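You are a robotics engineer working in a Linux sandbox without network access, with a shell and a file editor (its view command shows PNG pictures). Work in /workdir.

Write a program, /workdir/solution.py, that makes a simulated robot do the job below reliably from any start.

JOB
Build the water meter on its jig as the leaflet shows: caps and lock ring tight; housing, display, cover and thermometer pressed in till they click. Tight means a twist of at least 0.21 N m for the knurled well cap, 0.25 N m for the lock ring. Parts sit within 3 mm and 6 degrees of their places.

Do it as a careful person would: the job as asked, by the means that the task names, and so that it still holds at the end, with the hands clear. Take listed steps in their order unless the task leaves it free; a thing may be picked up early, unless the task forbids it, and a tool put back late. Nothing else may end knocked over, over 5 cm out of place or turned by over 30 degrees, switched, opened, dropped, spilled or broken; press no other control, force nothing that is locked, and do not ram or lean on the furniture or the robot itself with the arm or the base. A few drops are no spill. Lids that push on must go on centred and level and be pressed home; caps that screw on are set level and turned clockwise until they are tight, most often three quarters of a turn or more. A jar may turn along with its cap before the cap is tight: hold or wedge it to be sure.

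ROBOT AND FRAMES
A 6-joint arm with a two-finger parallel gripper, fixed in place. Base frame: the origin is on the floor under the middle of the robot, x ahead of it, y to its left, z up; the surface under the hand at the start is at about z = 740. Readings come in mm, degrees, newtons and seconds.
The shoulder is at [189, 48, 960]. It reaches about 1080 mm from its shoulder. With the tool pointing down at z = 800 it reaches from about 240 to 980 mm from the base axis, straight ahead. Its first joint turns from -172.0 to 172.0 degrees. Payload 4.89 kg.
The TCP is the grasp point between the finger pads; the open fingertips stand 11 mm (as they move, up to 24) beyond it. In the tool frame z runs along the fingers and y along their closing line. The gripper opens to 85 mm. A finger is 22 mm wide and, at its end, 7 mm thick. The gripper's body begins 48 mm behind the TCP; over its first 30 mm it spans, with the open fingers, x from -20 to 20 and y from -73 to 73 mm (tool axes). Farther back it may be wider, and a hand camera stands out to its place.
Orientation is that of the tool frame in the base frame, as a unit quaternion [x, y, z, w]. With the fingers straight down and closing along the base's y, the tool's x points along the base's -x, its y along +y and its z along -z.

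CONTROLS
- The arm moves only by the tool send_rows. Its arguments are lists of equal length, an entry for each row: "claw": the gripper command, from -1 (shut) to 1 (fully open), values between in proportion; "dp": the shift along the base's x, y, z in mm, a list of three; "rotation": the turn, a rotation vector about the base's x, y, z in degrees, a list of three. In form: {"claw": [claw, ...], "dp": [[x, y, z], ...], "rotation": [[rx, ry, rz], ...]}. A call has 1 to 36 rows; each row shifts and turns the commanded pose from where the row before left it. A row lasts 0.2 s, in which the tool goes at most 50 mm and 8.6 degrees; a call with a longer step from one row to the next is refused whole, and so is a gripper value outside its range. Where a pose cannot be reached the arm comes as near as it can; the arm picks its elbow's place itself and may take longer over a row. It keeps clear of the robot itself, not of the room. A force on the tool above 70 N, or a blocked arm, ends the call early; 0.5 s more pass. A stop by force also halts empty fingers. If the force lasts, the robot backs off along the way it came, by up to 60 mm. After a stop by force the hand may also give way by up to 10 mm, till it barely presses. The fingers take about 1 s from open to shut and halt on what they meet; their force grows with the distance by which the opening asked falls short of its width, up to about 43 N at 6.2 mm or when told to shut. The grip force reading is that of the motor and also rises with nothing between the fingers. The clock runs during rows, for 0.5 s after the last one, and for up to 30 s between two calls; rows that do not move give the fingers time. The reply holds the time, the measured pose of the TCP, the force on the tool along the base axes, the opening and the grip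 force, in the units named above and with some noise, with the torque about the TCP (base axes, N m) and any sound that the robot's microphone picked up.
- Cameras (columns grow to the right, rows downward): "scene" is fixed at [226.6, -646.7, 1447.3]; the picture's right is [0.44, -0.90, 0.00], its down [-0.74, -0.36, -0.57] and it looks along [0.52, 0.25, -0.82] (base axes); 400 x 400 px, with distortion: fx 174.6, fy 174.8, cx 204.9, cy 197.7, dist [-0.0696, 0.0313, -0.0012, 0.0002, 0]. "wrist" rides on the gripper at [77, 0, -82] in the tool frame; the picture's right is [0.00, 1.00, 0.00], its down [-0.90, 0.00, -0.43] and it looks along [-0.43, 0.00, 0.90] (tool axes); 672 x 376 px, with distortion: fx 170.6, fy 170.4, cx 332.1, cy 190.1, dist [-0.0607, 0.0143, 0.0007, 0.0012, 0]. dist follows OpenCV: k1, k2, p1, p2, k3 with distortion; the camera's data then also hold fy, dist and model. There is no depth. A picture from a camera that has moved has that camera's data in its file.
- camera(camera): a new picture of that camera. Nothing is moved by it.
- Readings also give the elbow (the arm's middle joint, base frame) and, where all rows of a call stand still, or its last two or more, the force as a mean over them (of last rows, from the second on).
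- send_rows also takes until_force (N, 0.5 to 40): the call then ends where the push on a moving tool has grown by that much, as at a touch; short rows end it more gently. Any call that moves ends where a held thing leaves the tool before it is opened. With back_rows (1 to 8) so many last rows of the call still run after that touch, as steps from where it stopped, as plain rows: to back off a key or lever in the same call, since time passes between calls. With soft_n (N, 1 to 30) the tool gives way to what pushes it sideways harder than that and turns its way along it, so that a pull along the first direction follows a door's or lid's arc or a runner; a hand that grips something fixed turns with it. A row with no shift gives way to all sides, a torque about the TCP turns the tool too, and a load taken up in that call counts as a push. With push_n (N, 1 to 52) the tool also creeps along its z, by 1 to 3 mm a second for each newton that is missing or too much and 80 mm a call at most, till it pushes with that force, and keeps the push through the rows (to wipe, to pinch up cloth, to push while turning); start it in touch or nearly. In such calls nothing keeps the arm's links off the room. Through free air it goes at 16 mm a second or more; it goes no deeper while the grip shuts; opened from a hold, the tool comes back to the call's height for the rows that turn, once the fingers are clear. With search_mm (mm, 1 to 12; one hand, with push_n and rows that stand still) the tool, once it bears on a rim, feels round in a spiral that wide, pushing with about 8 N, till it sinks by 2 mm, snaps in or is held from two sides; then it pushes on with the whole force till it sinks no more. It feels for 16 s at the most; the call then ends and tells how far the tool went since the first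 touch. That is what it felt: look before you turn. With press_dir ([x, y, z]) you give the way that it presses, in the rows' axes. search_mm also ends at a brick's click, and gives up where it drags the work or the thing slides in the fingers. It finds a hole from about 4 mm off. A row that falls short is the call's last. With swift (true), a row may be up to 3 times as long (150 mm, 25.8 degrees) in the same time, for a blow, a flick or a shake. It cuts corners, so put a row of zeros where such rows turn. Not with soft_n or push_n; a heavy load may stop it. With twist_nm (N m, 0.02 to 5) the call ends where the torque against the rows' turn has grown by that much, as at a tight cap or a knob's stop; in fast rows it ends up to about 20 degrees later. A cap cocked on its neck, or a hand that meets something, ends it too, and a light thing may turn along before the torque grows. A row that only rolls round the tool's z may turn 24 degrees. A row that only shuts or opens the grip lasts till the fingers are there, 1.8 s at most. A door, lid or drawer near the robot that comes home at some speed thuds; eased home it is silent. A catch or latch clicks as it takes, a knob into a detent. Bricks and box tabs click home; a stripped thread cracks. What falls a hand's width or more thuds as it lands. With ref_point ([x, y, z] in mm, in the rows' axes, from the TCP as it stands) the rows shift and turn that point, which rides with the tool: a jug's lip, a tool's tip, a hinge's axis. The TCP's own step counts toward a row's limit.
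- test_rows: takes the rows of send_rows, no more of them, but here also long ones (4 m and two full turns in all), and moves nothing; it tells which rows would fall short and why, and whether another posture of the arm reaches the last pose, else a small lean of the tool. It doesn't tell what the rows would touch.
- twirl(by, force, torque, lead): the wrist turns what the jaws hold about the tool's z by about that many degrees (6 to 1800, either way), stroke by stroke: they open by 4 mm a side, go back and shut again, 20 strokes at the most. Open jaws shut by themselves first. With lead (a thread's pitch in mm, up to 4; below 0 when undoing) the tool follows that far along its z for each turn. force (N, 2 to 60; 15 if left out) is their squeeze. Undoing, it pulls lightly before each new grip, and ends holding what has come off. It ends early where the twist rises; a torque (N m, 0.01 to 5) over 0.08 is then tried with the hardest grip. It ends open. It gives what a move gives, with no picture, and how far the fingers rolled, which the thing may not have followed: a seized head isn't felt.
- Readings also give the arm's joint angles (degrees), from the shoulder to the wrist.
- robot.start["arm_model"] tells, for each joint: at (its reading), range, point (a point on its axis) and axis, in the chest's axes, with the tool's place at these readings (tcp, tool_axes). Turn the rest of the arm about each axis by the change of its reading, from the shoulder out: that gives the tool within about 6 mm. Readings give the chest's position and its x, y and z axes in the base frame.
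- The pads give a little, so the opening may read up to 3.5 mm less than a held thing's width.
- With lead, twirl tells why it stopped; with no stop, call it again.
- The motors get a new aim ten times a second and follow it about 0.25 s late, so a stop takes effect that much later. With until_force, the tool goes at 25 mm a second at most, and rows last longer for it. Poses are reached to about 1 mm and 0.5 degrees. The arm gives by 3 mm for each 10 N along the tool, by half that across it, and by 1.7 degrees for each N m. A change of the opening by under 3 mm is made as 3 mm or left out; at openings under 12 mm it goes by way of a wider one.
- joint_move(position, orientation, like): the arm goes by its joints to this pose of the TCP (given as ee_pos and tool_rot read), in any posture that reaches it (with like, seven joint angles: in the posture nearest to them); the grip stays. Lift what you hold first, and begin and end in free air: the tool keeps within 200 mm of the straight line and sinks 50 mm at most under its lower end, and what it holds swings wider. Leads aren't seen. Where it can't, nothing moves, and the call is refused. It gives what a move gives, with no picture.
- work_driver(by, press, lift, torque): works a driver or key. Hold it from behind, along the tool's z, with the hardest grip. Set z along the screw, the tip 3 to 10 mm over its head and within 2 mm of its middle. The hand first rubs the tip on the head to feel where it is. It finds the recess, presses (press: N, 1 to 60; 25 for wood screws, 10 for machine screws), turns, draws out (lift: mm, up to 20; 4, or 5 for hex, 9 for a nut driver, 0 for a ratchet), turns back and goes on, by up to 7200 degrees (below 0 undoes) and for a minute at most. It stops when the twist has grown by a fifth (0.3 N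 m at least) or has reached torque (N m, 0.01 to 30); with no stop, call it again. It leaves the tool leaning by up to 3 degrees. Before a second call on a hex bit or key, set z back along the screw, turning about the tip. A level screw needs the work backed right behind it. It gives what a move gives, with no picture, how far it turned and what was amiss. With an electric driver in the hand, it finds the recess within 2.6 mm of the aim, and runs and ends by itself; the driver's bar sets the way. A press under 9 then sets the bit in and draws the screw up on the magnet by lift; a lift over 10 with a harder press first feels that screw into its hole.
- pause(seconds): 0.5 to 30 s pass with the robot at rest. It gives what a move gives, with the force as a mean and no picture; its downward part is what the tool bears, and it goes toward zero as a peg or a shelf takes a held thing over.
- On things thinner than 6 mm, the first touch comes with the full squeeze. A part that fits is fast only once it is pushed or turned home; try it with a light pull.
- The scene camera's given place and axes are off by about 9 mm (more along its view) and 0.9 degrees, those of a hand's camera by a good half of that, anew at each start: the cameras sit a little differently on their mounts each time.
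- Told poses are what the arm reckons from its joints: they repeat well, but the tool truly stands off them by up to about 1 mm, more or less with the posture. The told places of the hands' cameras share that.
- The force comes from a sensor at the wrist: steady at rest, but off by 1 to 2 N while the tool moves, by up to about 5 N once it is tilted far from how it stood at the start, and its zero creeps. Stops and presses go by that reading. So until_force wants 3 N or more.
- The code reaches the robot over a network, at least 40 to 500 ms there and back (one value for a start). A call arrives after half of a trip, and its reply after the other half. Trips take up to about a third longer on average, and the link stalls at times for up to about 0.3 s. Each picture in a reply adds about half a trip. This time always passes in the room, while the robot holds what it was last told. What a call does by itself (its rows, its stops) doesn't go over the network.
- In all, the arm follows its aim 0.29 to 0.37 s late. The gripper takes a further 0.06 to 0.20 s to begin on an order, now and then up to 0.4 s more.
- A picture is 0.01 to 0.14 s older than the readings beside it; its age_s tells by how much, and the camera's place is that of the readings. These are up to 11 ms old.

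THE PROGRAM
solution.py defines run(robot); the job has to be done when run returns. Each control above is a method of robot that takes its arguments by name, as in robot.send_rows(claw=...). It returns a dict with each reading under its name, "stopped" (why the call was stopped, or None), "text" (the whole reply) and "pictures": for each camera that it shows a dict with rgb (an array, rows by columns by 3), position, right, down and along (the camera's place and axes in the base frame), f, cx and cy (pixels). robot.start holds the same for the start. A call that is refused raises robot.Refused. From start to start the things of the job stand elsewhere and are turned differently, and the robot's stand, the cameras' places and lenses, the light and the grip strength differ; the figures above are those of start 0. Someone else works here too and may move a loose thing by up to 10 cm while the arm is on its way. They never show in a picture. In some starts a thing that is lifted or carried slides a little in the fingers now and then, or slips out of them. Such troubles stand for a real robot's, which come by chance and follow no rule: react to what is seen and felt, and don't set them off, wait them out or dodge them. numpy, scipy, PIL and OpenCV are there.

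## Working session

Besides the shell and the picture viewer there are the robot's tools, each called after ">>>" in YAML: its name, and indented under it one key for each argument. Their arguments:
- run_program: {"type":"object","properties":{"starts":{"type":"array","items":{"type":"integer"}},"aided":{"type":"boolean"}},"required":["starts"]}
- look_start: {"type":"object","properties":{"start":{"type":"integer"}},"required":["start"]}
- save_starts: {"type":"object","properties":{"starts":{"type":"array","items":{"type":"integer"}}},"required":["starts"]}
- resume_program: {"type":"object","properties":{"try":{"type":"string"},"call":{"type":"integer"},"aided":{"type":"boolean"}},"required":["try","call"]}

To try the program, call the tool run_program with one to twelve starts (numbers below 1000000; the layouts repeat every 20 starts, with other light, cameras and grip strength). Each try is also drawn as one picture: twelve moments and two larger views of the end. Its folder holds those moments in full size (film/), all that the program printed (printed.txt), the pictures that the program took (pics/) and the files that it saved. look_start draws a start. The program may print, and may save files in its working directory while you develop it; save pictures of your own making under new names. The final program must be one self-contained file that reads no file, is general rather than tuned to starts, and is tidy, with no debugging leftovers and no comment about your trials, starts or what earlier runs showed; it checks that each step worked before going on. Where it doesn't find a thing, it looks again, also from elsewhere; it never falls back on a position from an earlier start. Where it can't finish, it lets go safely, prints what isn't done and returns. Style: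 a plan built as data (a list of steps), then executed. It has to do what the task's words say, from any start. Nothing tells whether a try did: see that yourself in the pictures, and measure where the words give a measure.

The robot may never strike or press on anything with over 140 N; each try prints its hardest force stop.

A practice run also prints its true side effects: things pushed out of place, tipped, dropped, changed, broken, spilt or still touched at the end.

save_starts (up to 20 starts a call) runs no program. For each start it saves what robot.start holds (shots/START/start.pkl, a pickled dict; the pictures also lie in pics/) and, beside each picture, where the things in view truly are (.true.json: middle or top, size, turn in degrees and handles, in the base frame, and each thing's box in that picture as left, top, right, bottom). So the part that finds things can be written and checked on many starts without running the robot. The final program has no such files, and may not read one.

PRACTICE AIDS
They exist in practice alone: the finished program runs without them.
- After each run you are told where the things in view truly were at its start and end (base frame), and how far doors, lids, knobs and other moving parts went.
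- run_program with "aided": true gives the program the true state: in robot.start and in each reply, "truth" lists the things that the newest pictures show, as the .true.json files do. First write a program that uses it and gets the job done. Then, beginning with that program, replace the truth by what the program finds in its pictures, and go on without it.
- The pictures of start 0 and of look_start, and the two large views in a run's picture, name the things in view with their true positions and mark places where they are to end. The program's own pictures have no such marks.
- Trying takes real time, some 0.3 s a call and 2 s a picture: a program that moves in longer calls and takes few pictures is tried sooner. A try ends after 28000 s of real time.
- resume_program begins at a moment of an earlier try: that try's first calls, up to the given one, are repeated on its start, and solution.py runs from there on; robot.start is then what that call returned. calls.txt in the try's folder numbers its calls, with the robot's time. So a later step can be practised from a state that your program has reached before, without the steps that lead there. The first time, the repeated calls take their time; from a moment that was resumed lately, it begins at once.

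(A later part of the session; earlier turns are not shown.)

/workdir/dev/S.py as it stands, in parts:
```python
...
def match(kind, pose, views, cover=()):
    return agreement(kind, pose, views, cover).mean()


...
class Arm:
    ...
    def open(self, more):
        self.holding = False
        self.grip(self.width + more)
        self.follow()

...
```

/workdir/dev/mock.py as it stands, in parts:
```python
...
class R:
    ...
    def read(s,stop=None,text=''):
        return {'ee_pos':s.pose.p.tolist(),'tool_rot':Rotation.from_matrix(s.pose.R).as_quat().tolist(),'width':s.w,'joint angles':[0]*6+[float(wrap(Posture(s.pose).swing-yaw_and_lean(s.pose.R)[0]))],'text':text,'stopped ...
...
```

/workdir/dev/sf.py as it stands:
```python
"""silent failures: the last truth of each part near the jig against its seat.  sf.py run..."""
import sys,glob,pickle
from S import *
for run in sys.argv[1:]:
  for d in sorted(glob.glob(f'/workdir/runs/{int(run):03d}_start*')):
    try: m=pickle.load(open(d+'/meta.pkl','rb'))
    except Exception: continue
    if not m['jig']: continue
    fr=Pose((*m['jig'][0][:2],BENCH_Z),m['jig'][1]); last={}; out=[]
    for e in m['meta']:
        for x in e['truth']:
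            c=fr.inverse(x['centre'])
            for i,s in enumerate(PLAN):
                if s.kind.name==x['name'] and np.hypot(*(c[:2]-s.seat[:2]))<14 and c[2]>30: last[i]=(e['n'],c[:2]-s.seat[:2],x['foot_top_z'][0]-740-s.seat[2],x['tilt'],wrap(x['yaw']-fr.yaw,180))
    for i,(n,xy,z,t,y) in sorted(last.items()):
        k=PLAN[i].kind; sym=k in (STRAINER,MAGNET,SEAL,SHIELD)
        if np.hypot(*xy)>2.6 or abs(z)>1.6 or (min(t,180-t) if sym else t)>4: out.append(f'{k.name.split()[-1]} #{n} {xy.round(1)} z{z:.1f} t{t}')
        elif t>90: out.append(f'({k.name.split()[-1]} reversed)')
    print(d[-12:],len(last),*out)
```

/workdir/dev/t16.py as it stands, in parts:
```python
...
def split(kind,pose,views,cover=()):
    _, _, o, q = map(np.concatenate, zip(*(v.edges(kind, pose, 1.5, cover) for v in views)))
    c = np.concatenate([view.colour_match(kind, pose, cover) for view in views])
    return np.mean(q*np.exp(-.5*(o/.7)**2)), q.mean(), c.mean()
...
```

>>> run_program:
  starts: [161,162,163,164,166,168,170,171,173,175,176,179]
  aided: true

```text
start 161: the program ran to its end; ended at 1801 s after 774 calls; force stops 0; side effects: none; picture: runs/021_start161/film.png
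truly, at the start (base frame, mm): mesh strainer middle [859.0, -109.0, 763.0], turned 153.0 degrees; non-return cartridge middle [602.0, -33.0, 759.0], turned -100.0 degrees; measuring chamber middle [740.0, -84.0, 763.0], turned -132.0 degrees; impeller middle [813.0, 32.0, 771.0], turned 117.0 degrees; drive magnet middle [472.0, -295.0, 748.0], turned -31.0 degrees; bowl seal middle [799.0, 106.0, 752.0], turned -132.0 degrees; sealing bell middle [739.0, 40.0, 759.0], turned -132.0 degrees; shield ring middle [426.0, -199.0, 746.0], turned 56.0 degrees; lithium cell middle [315.0, -470.0, 757.0], turned 142.0 degrees; lithium cell middle [271.0, -313.0, 753.0], turned -156.0 degrees; meter circuit board middle [299.0, -401.0, 759.0], turned -135.0 degrees; knurled well cap middle [863.0, -21.0, 755.0], turned -58.0 degrees; knurled well cap middle [628.0, 49.0, 751.0], turned 61.0 degrees; lock ring middle [678.0, -27.0, 756.0], turned -132.0 degrees; head housing middle [461.0, -438.0, 763.0], turned -135.0 degrees; display block middle [345.0, -296.0, 752.0], turned -135.0 degrees
truly, at the end (base frame, mm): knurled well cap middle [673.0, -191.0, 796.0], turned -29.0 degrees; knurled well cap middle [593.0, -269.0, 796.0], turned 83.0 degrees; lock ring middle [633.0, -230.0, 806.0], turned -156.0 degrees; head housing middle [633.0, -230.0, 839.0], turned -135.0 degrees; display block middle [634.0, -230.0, 862.0], turned -135.0 degrees; head cover middle [633.0, -230.0, 856.0], turned -135.0 degrees; plug-in thermometer middle [575.0, -287.0, 803.0], turned -74.0 degrees; meter body jig middle [633.0, -230.0, 771.0], turned -136.0 degrees; head parts tray middle [395.0, -390.0, 748.0], turned -135.0 degrees; wet parts tray middle [801.0, -17.0, 745.0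], turned -132.0 degrees
knurled well cap: it slipped out of the fingers
measuring chamber: it slipped out of the fingers
measuring chamber: it is not where it was
impeller: it slipped out of the fingers
head housing: it is not where it was
head housing: it slipped out of the fingers
lithium cell: it slipped out of the fingers
plug-in thermometer: it is not where it was

start 162: the program ran to its end; ended at 1480 s after 605 calls; force stops 0; side effects: none; picture: runs/021_start162/film.png
truly, at the start (base frame, mm): mesh strainer middle [855.0, -152.0, 763.0], turned 140.0 degrees; non-return cartridge middle [864.0, -102.0, 763.0], turned -38.0 degrees; measuring chamber middle [775.0, -156.0, 763.0], turned -103.0 degrees; impeller middle [812.0, -60.0, 771.0], turned -140.0 degrees; bowl seal middle [800.0, 42.0, 752.0], turned -130.0 degrees; sealing bell middle [813.0, -224.0, 759.0], turned 20.0 degrees; shield ring middle [425.0, -465.0, 750.0], turned -122.0 degrees; lithium cell middle [555.0, -572.0, 753.0], turned -7.0 degrees; lithium cell middle [396.0, -328.0, 753.0], turned -71.0 degrees; meter circuit board middle [334.0, -507.0, 759.0], turned -135.0 degrees; knurled well cap middle [873.0, -12.0, 755.0], turned -139.0 degrees; knurled well cap middle [748.0, -20.0, 755.0], turned 12.0 degrees; lock ring middle [684.0, -96.0, 756.0], turned -130.0 degrees; head housing middle [503.0, -519.0, 763.0], turned -152.0 degrees; display block middle [472.0, -407.0, 752.0], turned -2.0 degrees; head cover middle [423.0, -595.0, 764.0], turned -135.0 degrees
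truly, at the end (base frame, mm): measuring chamber middle [712.0, -145.0, 763.0], turned -48.0 degrees; impeller middle [812.0, -58.0, 771.0], turned -142.0 degrees; drive magnet middle [543.0, -398.0, 744.0], turned 120.0 degrees; bowl seal middle [800.0, 42.0, 752.0], turned -130.0 degrees; sealing bell middle [813.0, -224.0, 759.0], turned 19.0 degrees; shield ring middle [425.0, -465.0, 750.0], turned -122.0 degrees; lithium cell middle [555.0, -572.0, 753.0], turned -7.0 degrees; lithium cell middle [396.0, -328.0, 753.0], turned -71.0 degrees; meter circuit board middle [334.0, -507.0, 759.0], turned -135.0 degrees; knurled well cap middle [629.0, -377.0, 796.0], turned -73.0 degrees; knurled well cap middle [707.0, -297.0, 796.0], turned 16.0 degrees; lock ring middle [684.0, -96.0, 756.0], turned -130.0 degrees; head housing middle [503.0, -519.0, 763.0], turned -152.0 degrees; display block middle [472.0, -407.0, 752.0], turned -2.0 degrees; head cover middle [423.0, -595.0, 764.0], turned -135.0 degrees; plug-in thermometer middle [364.0, -356.0, 747.0], turned 112.0 degrees
mesh strainer: it slipped out of the fingers
knurled well cap: it slipped out of the fingers
knurled well cap: it did not stay where it was put
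measuring chamber: it is not where it was
measuring chamber: it slipped out of the fingers
measuring chamber: it is not where it was
measuring chamber: there is no room to take it
FAILED measuring chamber TooLong()

start 163: the program ran to its end; ended at 1621 s after 783 calls; force stops 0; side effects: none; picture: runs/021_start163/film.png
truly, at the start (base frame, mm): mesh strainer middle [721.0, -226.0, 763.0], turned 91.0 degrees; non-return cartridge middle [702.0, -156.0, 763.0], turned -170.0 degrees; measuring chamber middle [621.0, -163.0, 763.0], turned -138.0 degrees; impeller middle [688.0, -103.0, 771.0], turned -138.0 degrees; drive magnet middle [265.0, -571.0, 748.0], turned -62.0 degrees; bowl seal middle [700.0, 20.0, 752.0], turned -138.0 degrees; sealing bell middle [632.0, -40.0, 759.0], turned -138.0 degrees; shield ring middle [356.0, -342.0, 746.0], turned 126.0 degrees; lithium cell middle [351.0, -435.0, 757.0], turned -5.0 degrees; meter circuit board middle [199.0, -560.0, 759.0], turned -125.0 degrees; knurled well cap middle [755.0, -24.0, 755.0], turned 28.0 degrees; knurled well cap middle [774.0, -132.0, 755.0], turned 114.0 degrees; lock ring middle [565.0, -100.0, 756.0], turned -138.0 degrees; head housing middle [353.0, -558.0, 763.0], turned -125.0 degrees; display block middle [269.0, -312.0, 748.0], turned -130.0 degrees; head cover middle [302.0, -631.0, 764.0], turned -125.0 degrees
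truly, at the end (base frame, mm): knurled well cap middle [487.0, -375.0, 796.0], turned -55.0 degrees; knurled well cap middle [566.0, -296.0, 796.0], turned 124.0 degrees; lock ring middle [526.0, -336.0, 806.0], turned 171.0 degrees; head housing middle [526.0, -336.0, 839.0], turned -135.0 degrees; display block middle [526.0, -336.0, 862.0], turned -135.0 degrees; head cover middle [526.0, -336.0, 856.0], turned -135.0 degrees; plug-in thermometer middle [469.0, -393.0, 803.0], turned -173.0 degrees; meter body jig middle [526.0, -336.0, 771.0], turned -135.0 degrees; wet parts tray middle [689.0, -102.0, 745.0], turned -138.0 degrees; head parts tray middle [292.0, -533.0, 748.0], turned -125.0 degrees
non-return cartridge: it slipped out of the fingers
non-return cartridge: something is in the fingers' way
knurled well cap: it slipped out of the fingers
measuring chamber: it is not where it was
measuring chamber: it slipped out of the fingers
shield ring: it slipped out of the fingers
lithium cell: it slipped out of the fingers
lithium cell: the lithium cell is nowhere in sight
lithium cell: the lithium cell is nowhere in sight
FAILED lithium cell Trouble('the lithium cell could not be fitted')
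lithium cell: it slipped out of the fingers
meter circuit board: it slipped out of the fingers

start 164: the program ran to its end; ended at 2242 s after 876 calls; force stops 0; side effects: none; picture: runs/021_start164/film.png
truly, at the start (base frame, mm): mesh strainer middle [881.0, -300.0, 759.0], turned 152.0 degrees; non-return cartridge middle [868.0, -250.0, 763.0], turned 133.0 degrees; measuring chamber middle [752.0, -221.0, 763.0], turned 31.0 degrees; impeller middle [810.0, -248.0, 771.0], turned 61.0 degrees; drive magnet middle [338.0, -471.0, 748.0], turned -59.0 degrees; bowl seal middle [821.0, -14.0, 752.0], turned -135.0 degrees; sealing bell middle [776.0, -119.0, 759.0], turned 106.0 degrees; shield ring middle [493.0, -528.0, 750.0], turned -102.0 degrees; lithium cell middle [465.0, -393.0, 753.0], turned -44.0 degrees; lithium cell middle [266.0, -536.0, 757.0], turned 148.0 degrees; meter circuit board middle [302.0, -585.0, 759.0], turned -133.0 degrees; knurled well cap middle [991.0, -172.0, 751.0], turned -162.0 degrees; knurled well cap middle [938.0, -119.0, 755.0], turned 128.0 degrees; lock ring middle [869.0, -162.0, 756.0], turned -61.0 degrees; head housing middle [455.0, -605.0, 763.0], turned -133.0 degrees; display block middle [507.0, -424.0, 748.0], turned -35.0 degrees
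truly, at the end (base frame, mm): drive magnet middle [627.0, -404.0, 758.0], turned -72.0 degrees; knurled well cap middle [629.0, -447.0, 796.0], turned 98.0 degrees; knurled well cap middle [708.0, -367.0, 796.0], turned 133.0 degrees; lock ring middle [668.0, -407.0, 806.0], turned -67.0 degrees; head housing middle [668.0, -407.0, 839.0], turned -135.0 degrees; display block middle [669.0, -408.0, 862.0], turned -135.0 degrees; head cover middle [668.0, -407.0, 856.0], turned -135.0 degrees; plug-in thermometer middle [611.0, -465.0, 803.0], turned -119.0 degrees; meter body jig middle [668.0, -407.0, 771.0], turned -135.0 degrees; wet parts tray middle [816.0, -137.0, 745.0], turned -135.0 degrees; head parts tray middle [397.0, -571.0, 748.0], turned -133.0 degrees; water meter leaflet middle [754.0, -596.0, 873.0], turned -134.0 degrees
mesh strainer: it slipped out of the fingers
non-return cartridge: it slipped out of the fingers
measuring chamber: it slipped out of the fingers
impeller: it slipped out of the fingers
drive magnet: it slipped out of the fingers
drive magnet: no grasp suits its seat
FAILED drive magnet TooLong()
lithium cell: it slipped out of the fingers
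display block: it slipped out of the fingers

start 166: the program ran to its end; ended at 2053 s after 811 calls; force stops 0; side effects: none; picture: runs/021_start166/film.png
truly, at the start (base frame, mm): mesh strainer middle [925.0, 15.0, 763.0], turned 149.0 degrees; non-return cartridge middle [805.0, -43.0, 763.0], turned 129.0 degrees; measuring chamber middle [739.0, -57.0, 763.0], turned -128.0 degrees; impeller middle [761.0, 11.0, 771.0], turned -40.0 degrees; drive magnet middle [366.0, -337.0, 748.0], turned 137.0 degrees; bowl seal middle [785.0, 137.0, 752.0], turned -128.0 degrees; sealing bell middle [717.0, 79.0, 759.0], turned 80.0 degrees; shield ring middle [504.0, -351.0, 750.0], turned 45.0 degrees; lithium cell middle [469.0, -240.0, 753.0], turned -97.0 degrees; lithium cell middle [251.0, -335.0, 753.0], turned 71.0 degrees; meter circuit board middle [299.0, -421.0, 759.0], turned -133.0 degrees; knurled well cap middle [843.0, 68.0, 755.0], turned -27.0 degrees; knurled well cap middle [906.0, 58.0, 755.0], turned -92.0 degrees; lock ring middle [673.0, -5.0, 756.0], turned -128.0 degrees; head housing middle [448.0, -421.0, 763.0], turned -8.0 degrees; display block middle [346.0, -380.0, 752.0], turned -53.0 degrees
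truly, at the end (base frame, mm): knurled well cap middle [672.0, -190.0, 796.0], turned -36.0 degrees; knurled well cap middle [593.0, -269.0, 796.0], turned -85.0 degrees; lock ring middle [632.0, -230.0, 806.0], turned -133.0 degrees; head housing middle [632.0, -230.0, 839.0], turned -135.0 degrees; display block middle [633.0, -230.0, 862.0], turned -135.0 degrees; head cover middle [632.0, -230.0, 856.0], turned -135.0 degrees; plug-in thermometer middle [575.0, -287.0, 803.0], turned -68.0 degrees; meter body jig middle [632.0, -230.0, 771.0], turned -135.0 degrees; wet parts tray middle [795.0, 14.0, 745.0], turned -128.0 degrees; head parts tray middle [407.0, -417.0, 748.0], turned -137.0 degrees
non-return cartridge: it slipped out of the fingers
non-return cartridge: it slipped out of the fingers
impeller: it slipped out of the fingers
drive magnet: it slipped out of the fingers
shield ring: it is not where it was
head housing: it is not where it was
head housing: it slipped out of the fingers
meter circuit board: it is not where it was
display block: it is not where it was
plug-in thermometer: it is not where it was
head cover: it is not where it was
head cover: it slipped out of the fingers

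start 168: the program ran to its end; ended at 2033 s after 923 calls; force stops 0; side effects: none; picture: runs/021_start168/film.png
truly, at the start (base frame, mm): mesh strainer middle [848.0, -278.0, 759.0], turned -45.0 degrees; non-return cartridge middle [691.0, -35.0, 759.0], turned 23.0 degrees; measuring chamber middle [862.0, -182.0, 763.0], turned -80.0 degrees; impeller middle [811.0, -148.0, 771.0], turned -72.0 degrees; drive magnet middle [394.0, -510.0, 748.0], turned 100.0 degrees; bowl seal middle [784.0, -24.0, 752.0], turned -135.0 degrees; sealing bell middle [658.0, -130.0, 759.0], turned 80.0 degrees; shield ring middle [490.0, -550.0, 750.0], turned -140.0 degrees; lithium cell middle [332.0, -393.0, 747.0], turned 39.0 degrees; lithium cell middle [328.0, -521.0, 757.0], turned -65.0 degrees; meter circuit board middle [280.0, -555.0, 759.0], turned -140.0 degrees; knurled well cap middle [742.0, -100.0, 755.0], turned 46.0 degrees; knurled well cap middle [902.0, -143.0, 755.0], turned -135.0 degrees; lock ring middle [721.0, -220.0, 756.0], turned 17.0 degrees; head housing middle [429.0, -594.0, 763.0], turned -140.0 degrees; display block middle [458.0, -419.0, 750.0], turned 28.0 degrees
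truly, at the end (base frame, mm): sealing bell middle [633.0, -371.0, 822.0], turned 64.0 degrees; shield ring middle [633.0, -371.0, 826.0], turned -123.0 degrees; lithium cell middle [614.0, -352.0, 837.0], turned 168.0 degrees; lithium cell middle [653.0, -391.0, 837.0], turned -35.0 degrees; meter circuit board middle [502.0, -373.0, 745.0], turned 121.0 degrees; knurled well cap middle [594.0, -411.0, 796.0], turned -83.0 degrees; knurled well cap middle [673.0, -331.0, 796.0], turned -142.0 degrees; lock ring middle [633.0, -371.0, 806.0], turned 27.0 degrees; head housing middle [633.0, -371.0, 839.0], turned -135.0 degrees; display block middle [458.0, -419.0, 750.0], turned 29.0 degrees; head cover middle [360.0, -651.0, 764.0], turned -140.0 degrees; plug-in thermometer middle [349.0, -471.0, 751.0], turned 51.0 degrees; meter body jig middle [633.0, -371.0, 771.0], turned -135.0 degrees; wet parts tray middle [779.0, -147.0, 745.0], turned -135.0 degrees; head parts tray middle [376.0, -554.0, 748.0], turned -140.0 degrees
mesh strainer: it slipped out of the fingers
measuring chamber: it slipped out of the fingers
bowl seal: it slipped out of the fingers
lock ring: it slipped out of the fingers
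shield ring: it slipped out of the fingers
head housing: it slipped out of the fingers
lithium cell: it slipped out of the fingers
meter circuit board: it slipped out of the fingers
meter circuit board: the fingers did not close on it
meter circuit board: the fingers did not close on it
meter circuit board: the fingers did not close on it
FAILED meter circuit board TooLong()

start 170: the program ran to its end; ended at 1294 s after 603 calls; force stops 0; side effects: none; picture: runs/021_start170/film.png
truly, at the start (base frame, mm): mesh strainer middle [738.0, -187.0, 763.0], turned -178.0 degrees; non-return cartridge middle [715.0, -279.0, 759.0], turned 142.0 degrees; measuring chamber middle [656.0, -167.0, 763.0], turned 150.0 degrees; impeller middle [627.0, -107.0, 771.0], turned 112.0 degrees; drive magnet middle [422.0, -354.0, 744.0], turned 76.0 degrees; bowl seal middle [734.0, 37.0, 752.0], turned -139.0 degrees; sealing bell middle [712.0, -72.0, 759.0], turned -156.0 degrees; shield ring middle [446.0, -450.0, 750.0], turned 97.0 degrees; lithium cell middle [273.0, -423.0, 757.0], turned -144.0 degrees; lithium cell middle [375.0, -401.0, 757.0], turned -38.0 degrees; meter circuit board middle [229.0, -490.0, 759.0], turned -139.0 degrees; knurled well cap middle [616.0, -38.0, 755.0], turned 145.0 degrees; knurled well cap middle [765.0, -130.0, 755.0], turned -155.0 degrees; lock ring middle [835.0, -80.0, 756.0], turned 35.0 degrees; head housing middle [380.0, -524.0, 763.0], turned -139.0 degrees; display block middle [373.0, -283.0, 748.0], turned 9.0 degrees
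truly, at the end (base frame, mm): measuring chamber middle [562.0, -300.0, 793.0], turned 134.0 degrees; impeller middle [562.0, -300.0, 806.0], turned 90.0 degrees; drive magnet middle [422.0, -354.0, 744.0], turned 76.0 degrees; bowl seal middle [796.0, 54.0, 749.0], turned 75.0 degrees; sealing bell middle [711.0, -78.0, 759.0], turned -156.0 degrees; shield ring middle [446.0, -450.0, 750.0], turned 97.0 degrees; lithium cell middle [273.0, -423.0, 757.0], turned -144.0 degrees; lithium cell middle [375.0, -401.0, 757.0], turned -38.0 degrees; meter circuit board middle [229.0, -490.0, 759.0], turned -139.0 degrees; knurled well cap middle [522.0, -340.0, 796.0], turned 18.0 degrees; knurled well cap middle [601.0, -261.0, 796.0], turned 105.0 degrees; lock ring middle [834.0, -86.0, 756.0], turned 35.0 degrees; head housing middle [380.0, -524.0, 763.0], turned -139.0 degrees; display block middle [373.0, -283.0, 748.0], turned 9.0 degrees; head cover middle [312.0, -584.0, 764.0], turned -139.0 degrees; plug-in thermometer middle [301.0, -354.0, 751.0], turned -136.0 degrees
non-return cartridge: it slipped out of the fingers
measuring chamber: it slipped out of the fingers
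impeller: it slipped out of the fingers
bowl seal: it slipped out of the fingers
bowl seal: the fingers did not close on it
bowl seal: the fingers did not close on it
bowl seal: the fingers did not close on it
bowl seal: the fingers did not close on it
bowl seal: the fingers did not close on it
bowl seal: the fingers did not close on it
bowl seal: the fingers did not close on it
bowl seal: the fingers did not close on it
bowl seal: the fingers did not close on it
FAILED bowl seal Trouble('the bowl seal could not be fitted')

start 171: the program ran to its end; ended at 1715 s after 719 calls; force stops 0; side effects: none; picture: runs/021_start171/film.png
truly, at the start (base frame, mm): mesh strainer middle [883.0, -30.0, 759.0], turned 115.0 degrees; non-return cartridge middle [719.0, -74.0, 763.0], turned 49.0 degrees; measuring chamber middle [674.0, -38.0, 763.0], turned -134.0 degrees; impeller middle [765.0, 11.0, 771.0], turned -152.0 degrees; drive magnet middle [283.0, -437.0, 748.0], turned -44.0 degrees; bowl seal middle [739.0, 169.0, 752.0], turned -132.0 degrees; sealing bell middle [678.0, 103.0, 759.0], turned -132.0 degrees; shield ring middle [457.0, -307.0, 750.0], turned 170.0 degrees; lithium cell middle [325.0, -255.0, 757.0], turned -107.0 degrees; lithium cell middle [434.0, -482.0, 753.0], turned -66.0 degrees; meter circuit board middle [264.0, -366.0, 759.0], turned -135.0 degrees; knurled well cap middle [782.0, 125.0, 755.0], turned -32.0 degrees; knurled well cap middle [831.0, 57.0, 755.0], turned 16.0 degrees; lock ring middle [617.0, 36.0, 756.0], turned -132.0 degrees; head housing middle [416.0, -390.0, 763.0], turned -135.0 degrees; display block middle [383.0, -167.0, 750.0], turned 73.0 degrees
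truly, at the end (base frame, mm): knurled well cap middle [558.0, -234.0, 796.0], turned -27.0 degrees; knurled well cap middle [637.0, -155.0, 796.0], turned -97.0 degrees; lock ring middle [598.0, -195.0, 806.0], turned -141.0 degrees; head housing middle [598.0, -195.0, 839.0], turned -135.0 degrees; display block middle [598.0, -195.0, 862.0], turned -135.0 degrees; head cover middle [598.0, -195.0, 856.0], turned -135.0 degrees; plug-in thermometer middle [540.0, -252.0, 803.0], turned 180.0 degrees; meter body jig middle [598.0, -195.0, 771.0], turned -135.0 degrees; wet parts tray middle [740.0, 46.0, 745.0], turned -132.0 degrees; head parts tray middle [359.0, -355.0, 748.0], turned -135.0 degrees
mesh strainer: it slipped out of the fingers
knurled well cap: it slipped out of the fingers
knurled well cap: it did not stay where it was put
measuring chamber: it slipped out of the fingers
drive magnet: it slipped out of the fingers
lock ring: it slipped out of the fingers
head cover: it slipped out of the fingers

start 173: the program ran to its end; ended at 2259 s after 901 calls; force stops 0; side effects: none; picture: runs/021_start173/film.png
truly, at the start (base frame, mm): mesh strainer middle [950.0, -180.0, 759.0], turned -115.0 degrees; non-return cartridge middle [912.0, -218.0, 759.0], turned -116.0 degrees; measuring chamber middle [756.0, -142.0, 763.0], turned -51.0 degrees; impeller middle [779.0, -241.0, 771.0], turned -175.0 degrees; drive magnet middle [425.0, -354.0, 748.0], turned 152.0 degrees; bowl seal middle [819.0, 11.0, 752.0], turned -135.0 degrees; sealing bell middle [768.0, -57.0, 759.0], turned 158.0 degrees; shield ring middle [571.0, -506.0, 750.0], turned -102.0 degrees; lithium cell middle [559.0, -412.0, 753.0], turned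 -66.0 degrees; lithium cell middle [423.0, -446.0, 757.0], turned -50.0 degrees; meter circuit board middle [329.0, -513.0, 759.0], turned -139.0 degrees; knurled well cap middle [875.0, -82.0, 755.0], turned -43.0 degrees; knurled well cap middle [895.0, -127.0, 755.0], turned -130.0 degrees; lock ring middle [692.0, -116.0, 756.0], turned -135.0 degrees; head housing middle [466.0, -536.0, 763.0], turned -162.0 degrees; display block middle [306.0, -420.0, 750.0], turned 114.0 degrees
truly, at the end (base frame, mm): knurled well cap middle [708.0, -295.0, 796.0], turned 165.0 degrees; knurled well cap middle [629.0, -375.0, 796.0], turned -109.0 degrees; lock ring middle [668.0, -335.0, 806.0], turned -111.0 degrees; head housing middle [668.0, -335.0, 839.0], turned -135.0 degrees; display block middle [667.0, -335.0, 862.0], turned -135.0 degrees; head cover middle [668.0, -335.0, 856.0], turned -135.0 degrees; plug-in thermometer middle [611.0, -392.0, 803.0], turned -118.0 degrees; meter body jig middle [668.0, -335.0, 771.0], turned -135.0 degrees; wet parts tray middle [815.0, -111.0, 745.0], turned -135.0 degrees; head parts tray middle [425.0, -509.0, 748.0], turned -139.0 degrees
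mesh strainer: it slipped out of the fingers
non-return cartridge: it slipped out of the fingers
knurled well cap: it slipped out of the fingers
measuring chamber: it slipped out of the fingers
measuring chamber: the measuring chamber is nowhere in sight
impeller: it is not where it was
lock ring: it slipped out of the fingers
lithium cell: it slipped out of the fingers
meter circuit board: it slipped out of the fingers
display block: it slipped out of the fingers
display block: it is not where it was
head cover: it slipped out of the fingers

start 175: the program ran to its end; ended at 2315 s after 941 calls; force stops 0; side effects: none; picture: runs/021_start175/film.png
truly, at the start (base frame, mm): mesh strainer middle [966.0, -165.0, 759.0], turned 70.0 degrees; non-return cartridge middle [741.0, 19.0, 759.0], turned 26.0 degrees; measuring chamber middle [751.0, -175.0, 763.0], turned -135.0 degrees; impeller middle [815.0, -156.0, 771.0], turned -41.0 degrees; drive magnet middle [471.0, -315.0, 744.0], turned -154.0 degrees; bowl seal middle [819.0, 11.0, 752.0], turned -135.0 degrees; sealing bell middle [774.0, -57.0, 759.0], turned 10.0 degrees; shield ring middle [427.0, -547.0, 750.0], turned 132.0 degrees; lithium cell middle [556.0, -406.0, 753.0], turned -59.0 degrees; lithium cell middle [529.0, -366.0, 753.0], turned 164.0 degrees; meter circuit board middle [346.0, -561.0, 759.0], turned -138.0 degrees; knurled well cap middle [905.0, -239.0, 751.0], turned -141.0 degrees; knurled well cap middle [893.0, -107.0, 755.0], turned 113.0 degrees; lock ring middle [692.0, -116.0, 756.0], turned -135.0 degrees; head housing middle [509.0, -612.0, 763.0], turned -48.0 degrees; display block middle [374.0, -483.0, 752.0], turned -47.0 degrees
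truly, at the end (base frame, mm): lithium cell middle [620.0, -344.0, 767.0], turned -96.0 degrees; knurled well cap middle [708.0, -297.0, 796.0], turned 124.0 degrees; knurled well cap middle [629.0, -376.0, 796.0], turned 119.0 degrees; lock ring middle [669.0, -337.0, 806.0], turned -141.0 degrees; head housing middle [669.0, -337.0, 839.0], turned 45.0 degrees; display block middle [668.0, -337.0, 862.0], turned -135.0 degrees; head cover middle [669.0, -337.0, 856.0], turned -135.0 degrees; plug-in thermometer middle [611.0, -394.0, 803.0], turned -176.0 degrees; meter body jig middle [669.0, -337.0, 771.0], turned -135.0 degrees; wet parts tray middle [814.0, -112.0, 745.0], turned -135.0 degrees
knurled well cap: it slipped out of the fingers
knurled well cap: it slipped out of the fingers
impeller: it is not where it was
impeller: it slipped out of the fingers
bowl seal: it slipped out of the fingers
lithium cell: it slipped out of the fingers
lithium cell: it slipped out of the fingers
lithium cell: there is no room to take it
lithium cell: there is no room to take it
lithium cell: there is no room to take it
lithium cell: there is no room to take it
lithium cell: there is no room to take it
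lithium cell: there is no room to take it
FAILED lithium cell TooLong()
meter circuit board: it slipped out of the fingers
head cover: it slipped out of the fingers

start 176: the program ran to its end; ended at 1780 s after 691 calls; force stops 0; side effects: none; picture: runs/021_start176/film.png
truly, at the start (base frame, mm): mesh strainer middle [744.0, -306.0, 763.0], turned 145.0 degrees; non-return cartridge middle [717.0, -276.0, 763.0], turned -166.0 degrees; measuring chamber middle [776.0, -202.0, 763.0], turned -105.0 degrees; impeller middle [761.0, -135.0, 771.0], turned -176.0 degrees; drive magnet middle [458.0, -530.0, 748.0], turned 176.0 degrees; bowl seal middle [795.0, -44.0, 752.0], turned -148.0 degrees; sealing bell middle [718.0, -92.0, 759.0], turned -148.0 degrees; shield ring middle [501.0, -578.0, 750.0], turned 171.0 degrees; lithium cell middle [392.0, -371.0, 753.0], turned -8.0 degrees; lithium cell middle [179.0, -549.0, 753.0], turned 62.0 degrees; meter circuit board middle [264.0, -578.0, 759.0], turned -135.0 degrees; knurled well cap middle [826.0, -158.0, 755.0], turned -145.0 degrees; knurled well cap middle [833.0, -93.0, 755.0], turned 70.0 degrees; lock ring middle [641.0, -139.0, 756.0], turned -148.0 degrees; head housing middle [416.0, -602.0, 763.0], turned -135.0 degrees; display block middle [286.0, -484.0, 752.0], turned 13.0 degrees
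truly, at the end (base frame, mm): non-return cartridge middle [598.0, -406.0, 781.0], turned 144.0 degrees; measuring chamber middle [497.0, -305.0, 759.0], turned 124.0 degrees; impeller middle [761.0, -135.0, 771.0], turned -176.0 degrees; bowl seal middle [795.0, -44.0, 752.0], turned -148.0 degrees; sealing bell middle [718.0, -92.0, 759.0], turned -148.0 degrees; shield ring middle [501.0, -578.0, 750.0], turned 171.0 degrees; lithium cell middle [392.0, -371.0, 753.0], turned -8.0 degrees; lithium cell middle [179.0, -549.0, 753.0], turned 62.0 degrees; meter circuit board middle [264.0, -578.0, 759.0], turned -135.0 degrees; knurled well cap middle [558.0, -446.0, 796.0], turned 154.0 degrees; knurled well cap middle [637.0, -367.0, 796.0], turned 61.0 degrees; lock ring middle [642.0, -139.0, 756.0], turned -148.0 degrees; head housing middle [416.0, -602.0, 763.0], turned -135.0 degrees; display block middle [286.0, -484.0, 752.0], turned 13.0 degrees; head cover middle [352.0, -666.0, 764.0], turned -135.0 degrees; plug-in thermometer middle [427.0, -703.0, 747.0], turned 67.0 degrees
non-return cartridge: it slipped out of the fingers
non-return cartridge: the non-return cartridge is nowhere in sight
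non-return cartridge: the non-return cartridge is nowhere in sight
FAILED non-return cartridge Trouble('the non-return cartridge could not be fitted')
knurled well cap: it is not where it was
measuring chamber: it slipped out of the fingers
measuring chamber: it did not stay where it was put
measuring chamber: the measuring chamber is nowhere in sight
measuring chamber: it does not go in
measuring chamber: it did not stay where it was put
measuring chamber: it does not go in
FAILED measuring chamber TooLong()

start 179: the program ran to its end; ended at 1540 s after 638 calls; force stops 0; side effects: none; picture: runs/021_start179/film.png
truly, at the start (base frame, mm): non-return cartridge middle [1030.0, -107.0, 763.0], turned 52.0 degrees; measuring chamber middle [944.0, -62.0, 763.0], turned 28.0 degrees; impeller middle [943.0, -172.0, 771.0], turned 161.0 degrees; drive magnet middle [450.0, -346.0, 744.0], turned -92.0 degrees; bowl seal middle [946.0, 81.0, 752.0], turned -137.0 degrees; sealing bell middle [888.0, -13.0, 759.0], turned -127.0 degrees; shield ring middle [604.0, -380.0, 750.0], turned 44.0 degrees; lithium cell middle [552.0, -370.0, 757.0], turned 174.0 degrees; lithium cell middle [579.0, -624.0, 753.0], turned 97.0 degrees; meter circuit board middle [441.0, -472.0, 759.0], turned -135.0 degrees; knurled well cap middle [890.0, -127.0, 755.0], turned 146.0 degrees; knurled well cap middle [1078.0, -47.0, 755.0], turned -84.0 degrees; lock ring middle [813.0, -55.0, 756.0], turned -30.0 degrees; head housing middle [607.0, -504.0, 763.0], turned -21.0 degrees; display block middle [589.0, -300.0, 749.0], turned 154.0 degrees; head cover middle [529.0, -560.0, 764.0], turned -135.0 degrees
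truly, at the end (base frame, mm): non-return cartridge middle [734.0, -340.0, 785.0], turned 66.0 degrees; measuring chamber middle [926.0, -55.0, 763.0], turned 0.0 degrees; impeller middle [943.0, -172.0, 771.0], turned 161.0 degrees; drive magnet middle [450.0, -346.0, 744.0], turned -92.0 degrees; bowl seal middle [946.0, 81.0, 752.0], turned -137.0 degrees; sealing bell middle [887.0, -12.0, 759.0], turned -127.0 degrees; shield ring middle [604.0, -380.0, 750.0], turned 44.0 degrees; lithium cell middle [552.0, -370.0, 757.0], turned 174.0 degrees; lithium cell middle [579.0, -624.0, 753.0], turned 97.0 degrees; meter circuit board middle [441.0, -472.0, 759.0], turned -135.0 degrees; knurled well cap middle [815.0, -261.0, 796.0], turned 153.0 degrees; knurled well cap middle [910.0, -137.0, 759.0], turned -137.0 degrees; lock ring middle [813.0, -55.0, 756.0], turned -30.0 degrees; head housing middle [607.0, -504.0, 763.0], turned -21.0 degrees; display block middle [589.0, -300.0, 749.0], turned 154.0 degrees; head cover middle [529.0, -560.0, 764.0], turned -135.0 degrees
knurled well cap: it slipped out of the fingers
knurled well cap: it is not where it was
knurled well cap: the fingers did not close on it
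FAILED knurled well cap TooLong()
measuring chamber: it slipped out of the fingers
measuring chamber: the measuring chamber is nowhere in sight
measuring chamber: the measuring chamber is nowhere in sight
FAILED measuring chamber Trouble('the measuring chamber could not be fitted')
```

```bash
cd /workdir/dev
python3 sf.py 21; python3 - <<'E'
import glob,re
for s,k in ((162,'measuring'),(163,'lithium'),(164,'drive'),(168,'meter circ'),(170,'bowl'),(175,'lithium'),(176,'non-ret'),(176,'measuring'),(179,'knurled'),(179,'measuring'),(173,'measuring'),(166,'drive')):
    L=open(f'/workdir/runs/021_start{s}/trace.txt').read().split('\n'); on=False; n=0; out=[]
    for l in L:
        if l.startswith('=='): on=l.startswith('== '+k)
        m=re.match(r' *#(\d+)',l)
        if m: n=int(m[1])
        if on and 'slipped' in l: out.append(n)
    print(s,k,out,end=' | ')
E
```

```text
021_start161 16
021_start162 4 (strainer reversed)
021_start163 17 (ring reversed)
021_start164 17
021_start166 18
021_start168 14
021_start170 6
021_start171 18 (strainer reversed) (magnet reversed)
021_start173 18
021_start175 17
021_start176 4 chamber #680 [-0.3  1. ] z12.0 t7
021_start179 3
162 measuring [314] | 163 lithium [489, 625] | 164 drive [445] | 168 meter circ [565] | 170 bowl [299] | 175 lithium [530, 614] | 176 non-ret [64] | 176 measuring [382] | 179 knurled [136] | 179 measuring [448] | 173 measuring [269] | 166 drive [364] | 
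```

```bash
cd /workdir; ls; cat solution.py; ls runs | tail -30; wc -l dev/src/*.py
```

```text
dev
pics
runs
shots
solution.py
start0
import sys
sys.path.insert(0, "/workdir/dev")
import tr
run = tr.runner(drops=0.42, cap=750)
019_start150
019_start153
019_start154
019_start156
019_start157
019_start159
020_start161
020_start162
020_start164
020_start165
020_start166
020_start168
020_start170
020_start171
020_start173
020_start175
020_start176
020_start179
021_start161
021_start162
021_start163
021_start164
021_start166
021_start168
021_start170
021_start171
021_start173
021_start175
021_start176
021_start179
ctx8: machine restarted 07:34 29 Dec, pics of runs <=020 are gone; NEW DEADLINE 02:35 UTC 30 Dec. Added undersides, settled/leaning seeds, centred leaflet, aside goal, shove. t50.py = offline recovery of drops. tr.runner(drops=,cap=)
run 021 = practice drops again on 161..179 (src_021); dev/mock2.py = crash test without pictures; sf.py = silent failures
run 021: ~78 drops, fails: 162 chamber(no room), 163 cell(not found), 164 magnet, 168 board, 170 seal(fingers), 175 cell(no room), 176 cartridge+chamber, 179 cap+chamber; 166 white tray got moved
  234 dev/src/a_geometry.py
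  191 dev/src/b_models.py
  267 dev/src/c_vision.py
  374 dev/src/d_scene.py
  125 dev/src/e_arm.py
  148 dev/src/f_grasps.py
  444 dev/src/g_fitter.py
   41 dev/src/h_plan.py
 1824 total
```

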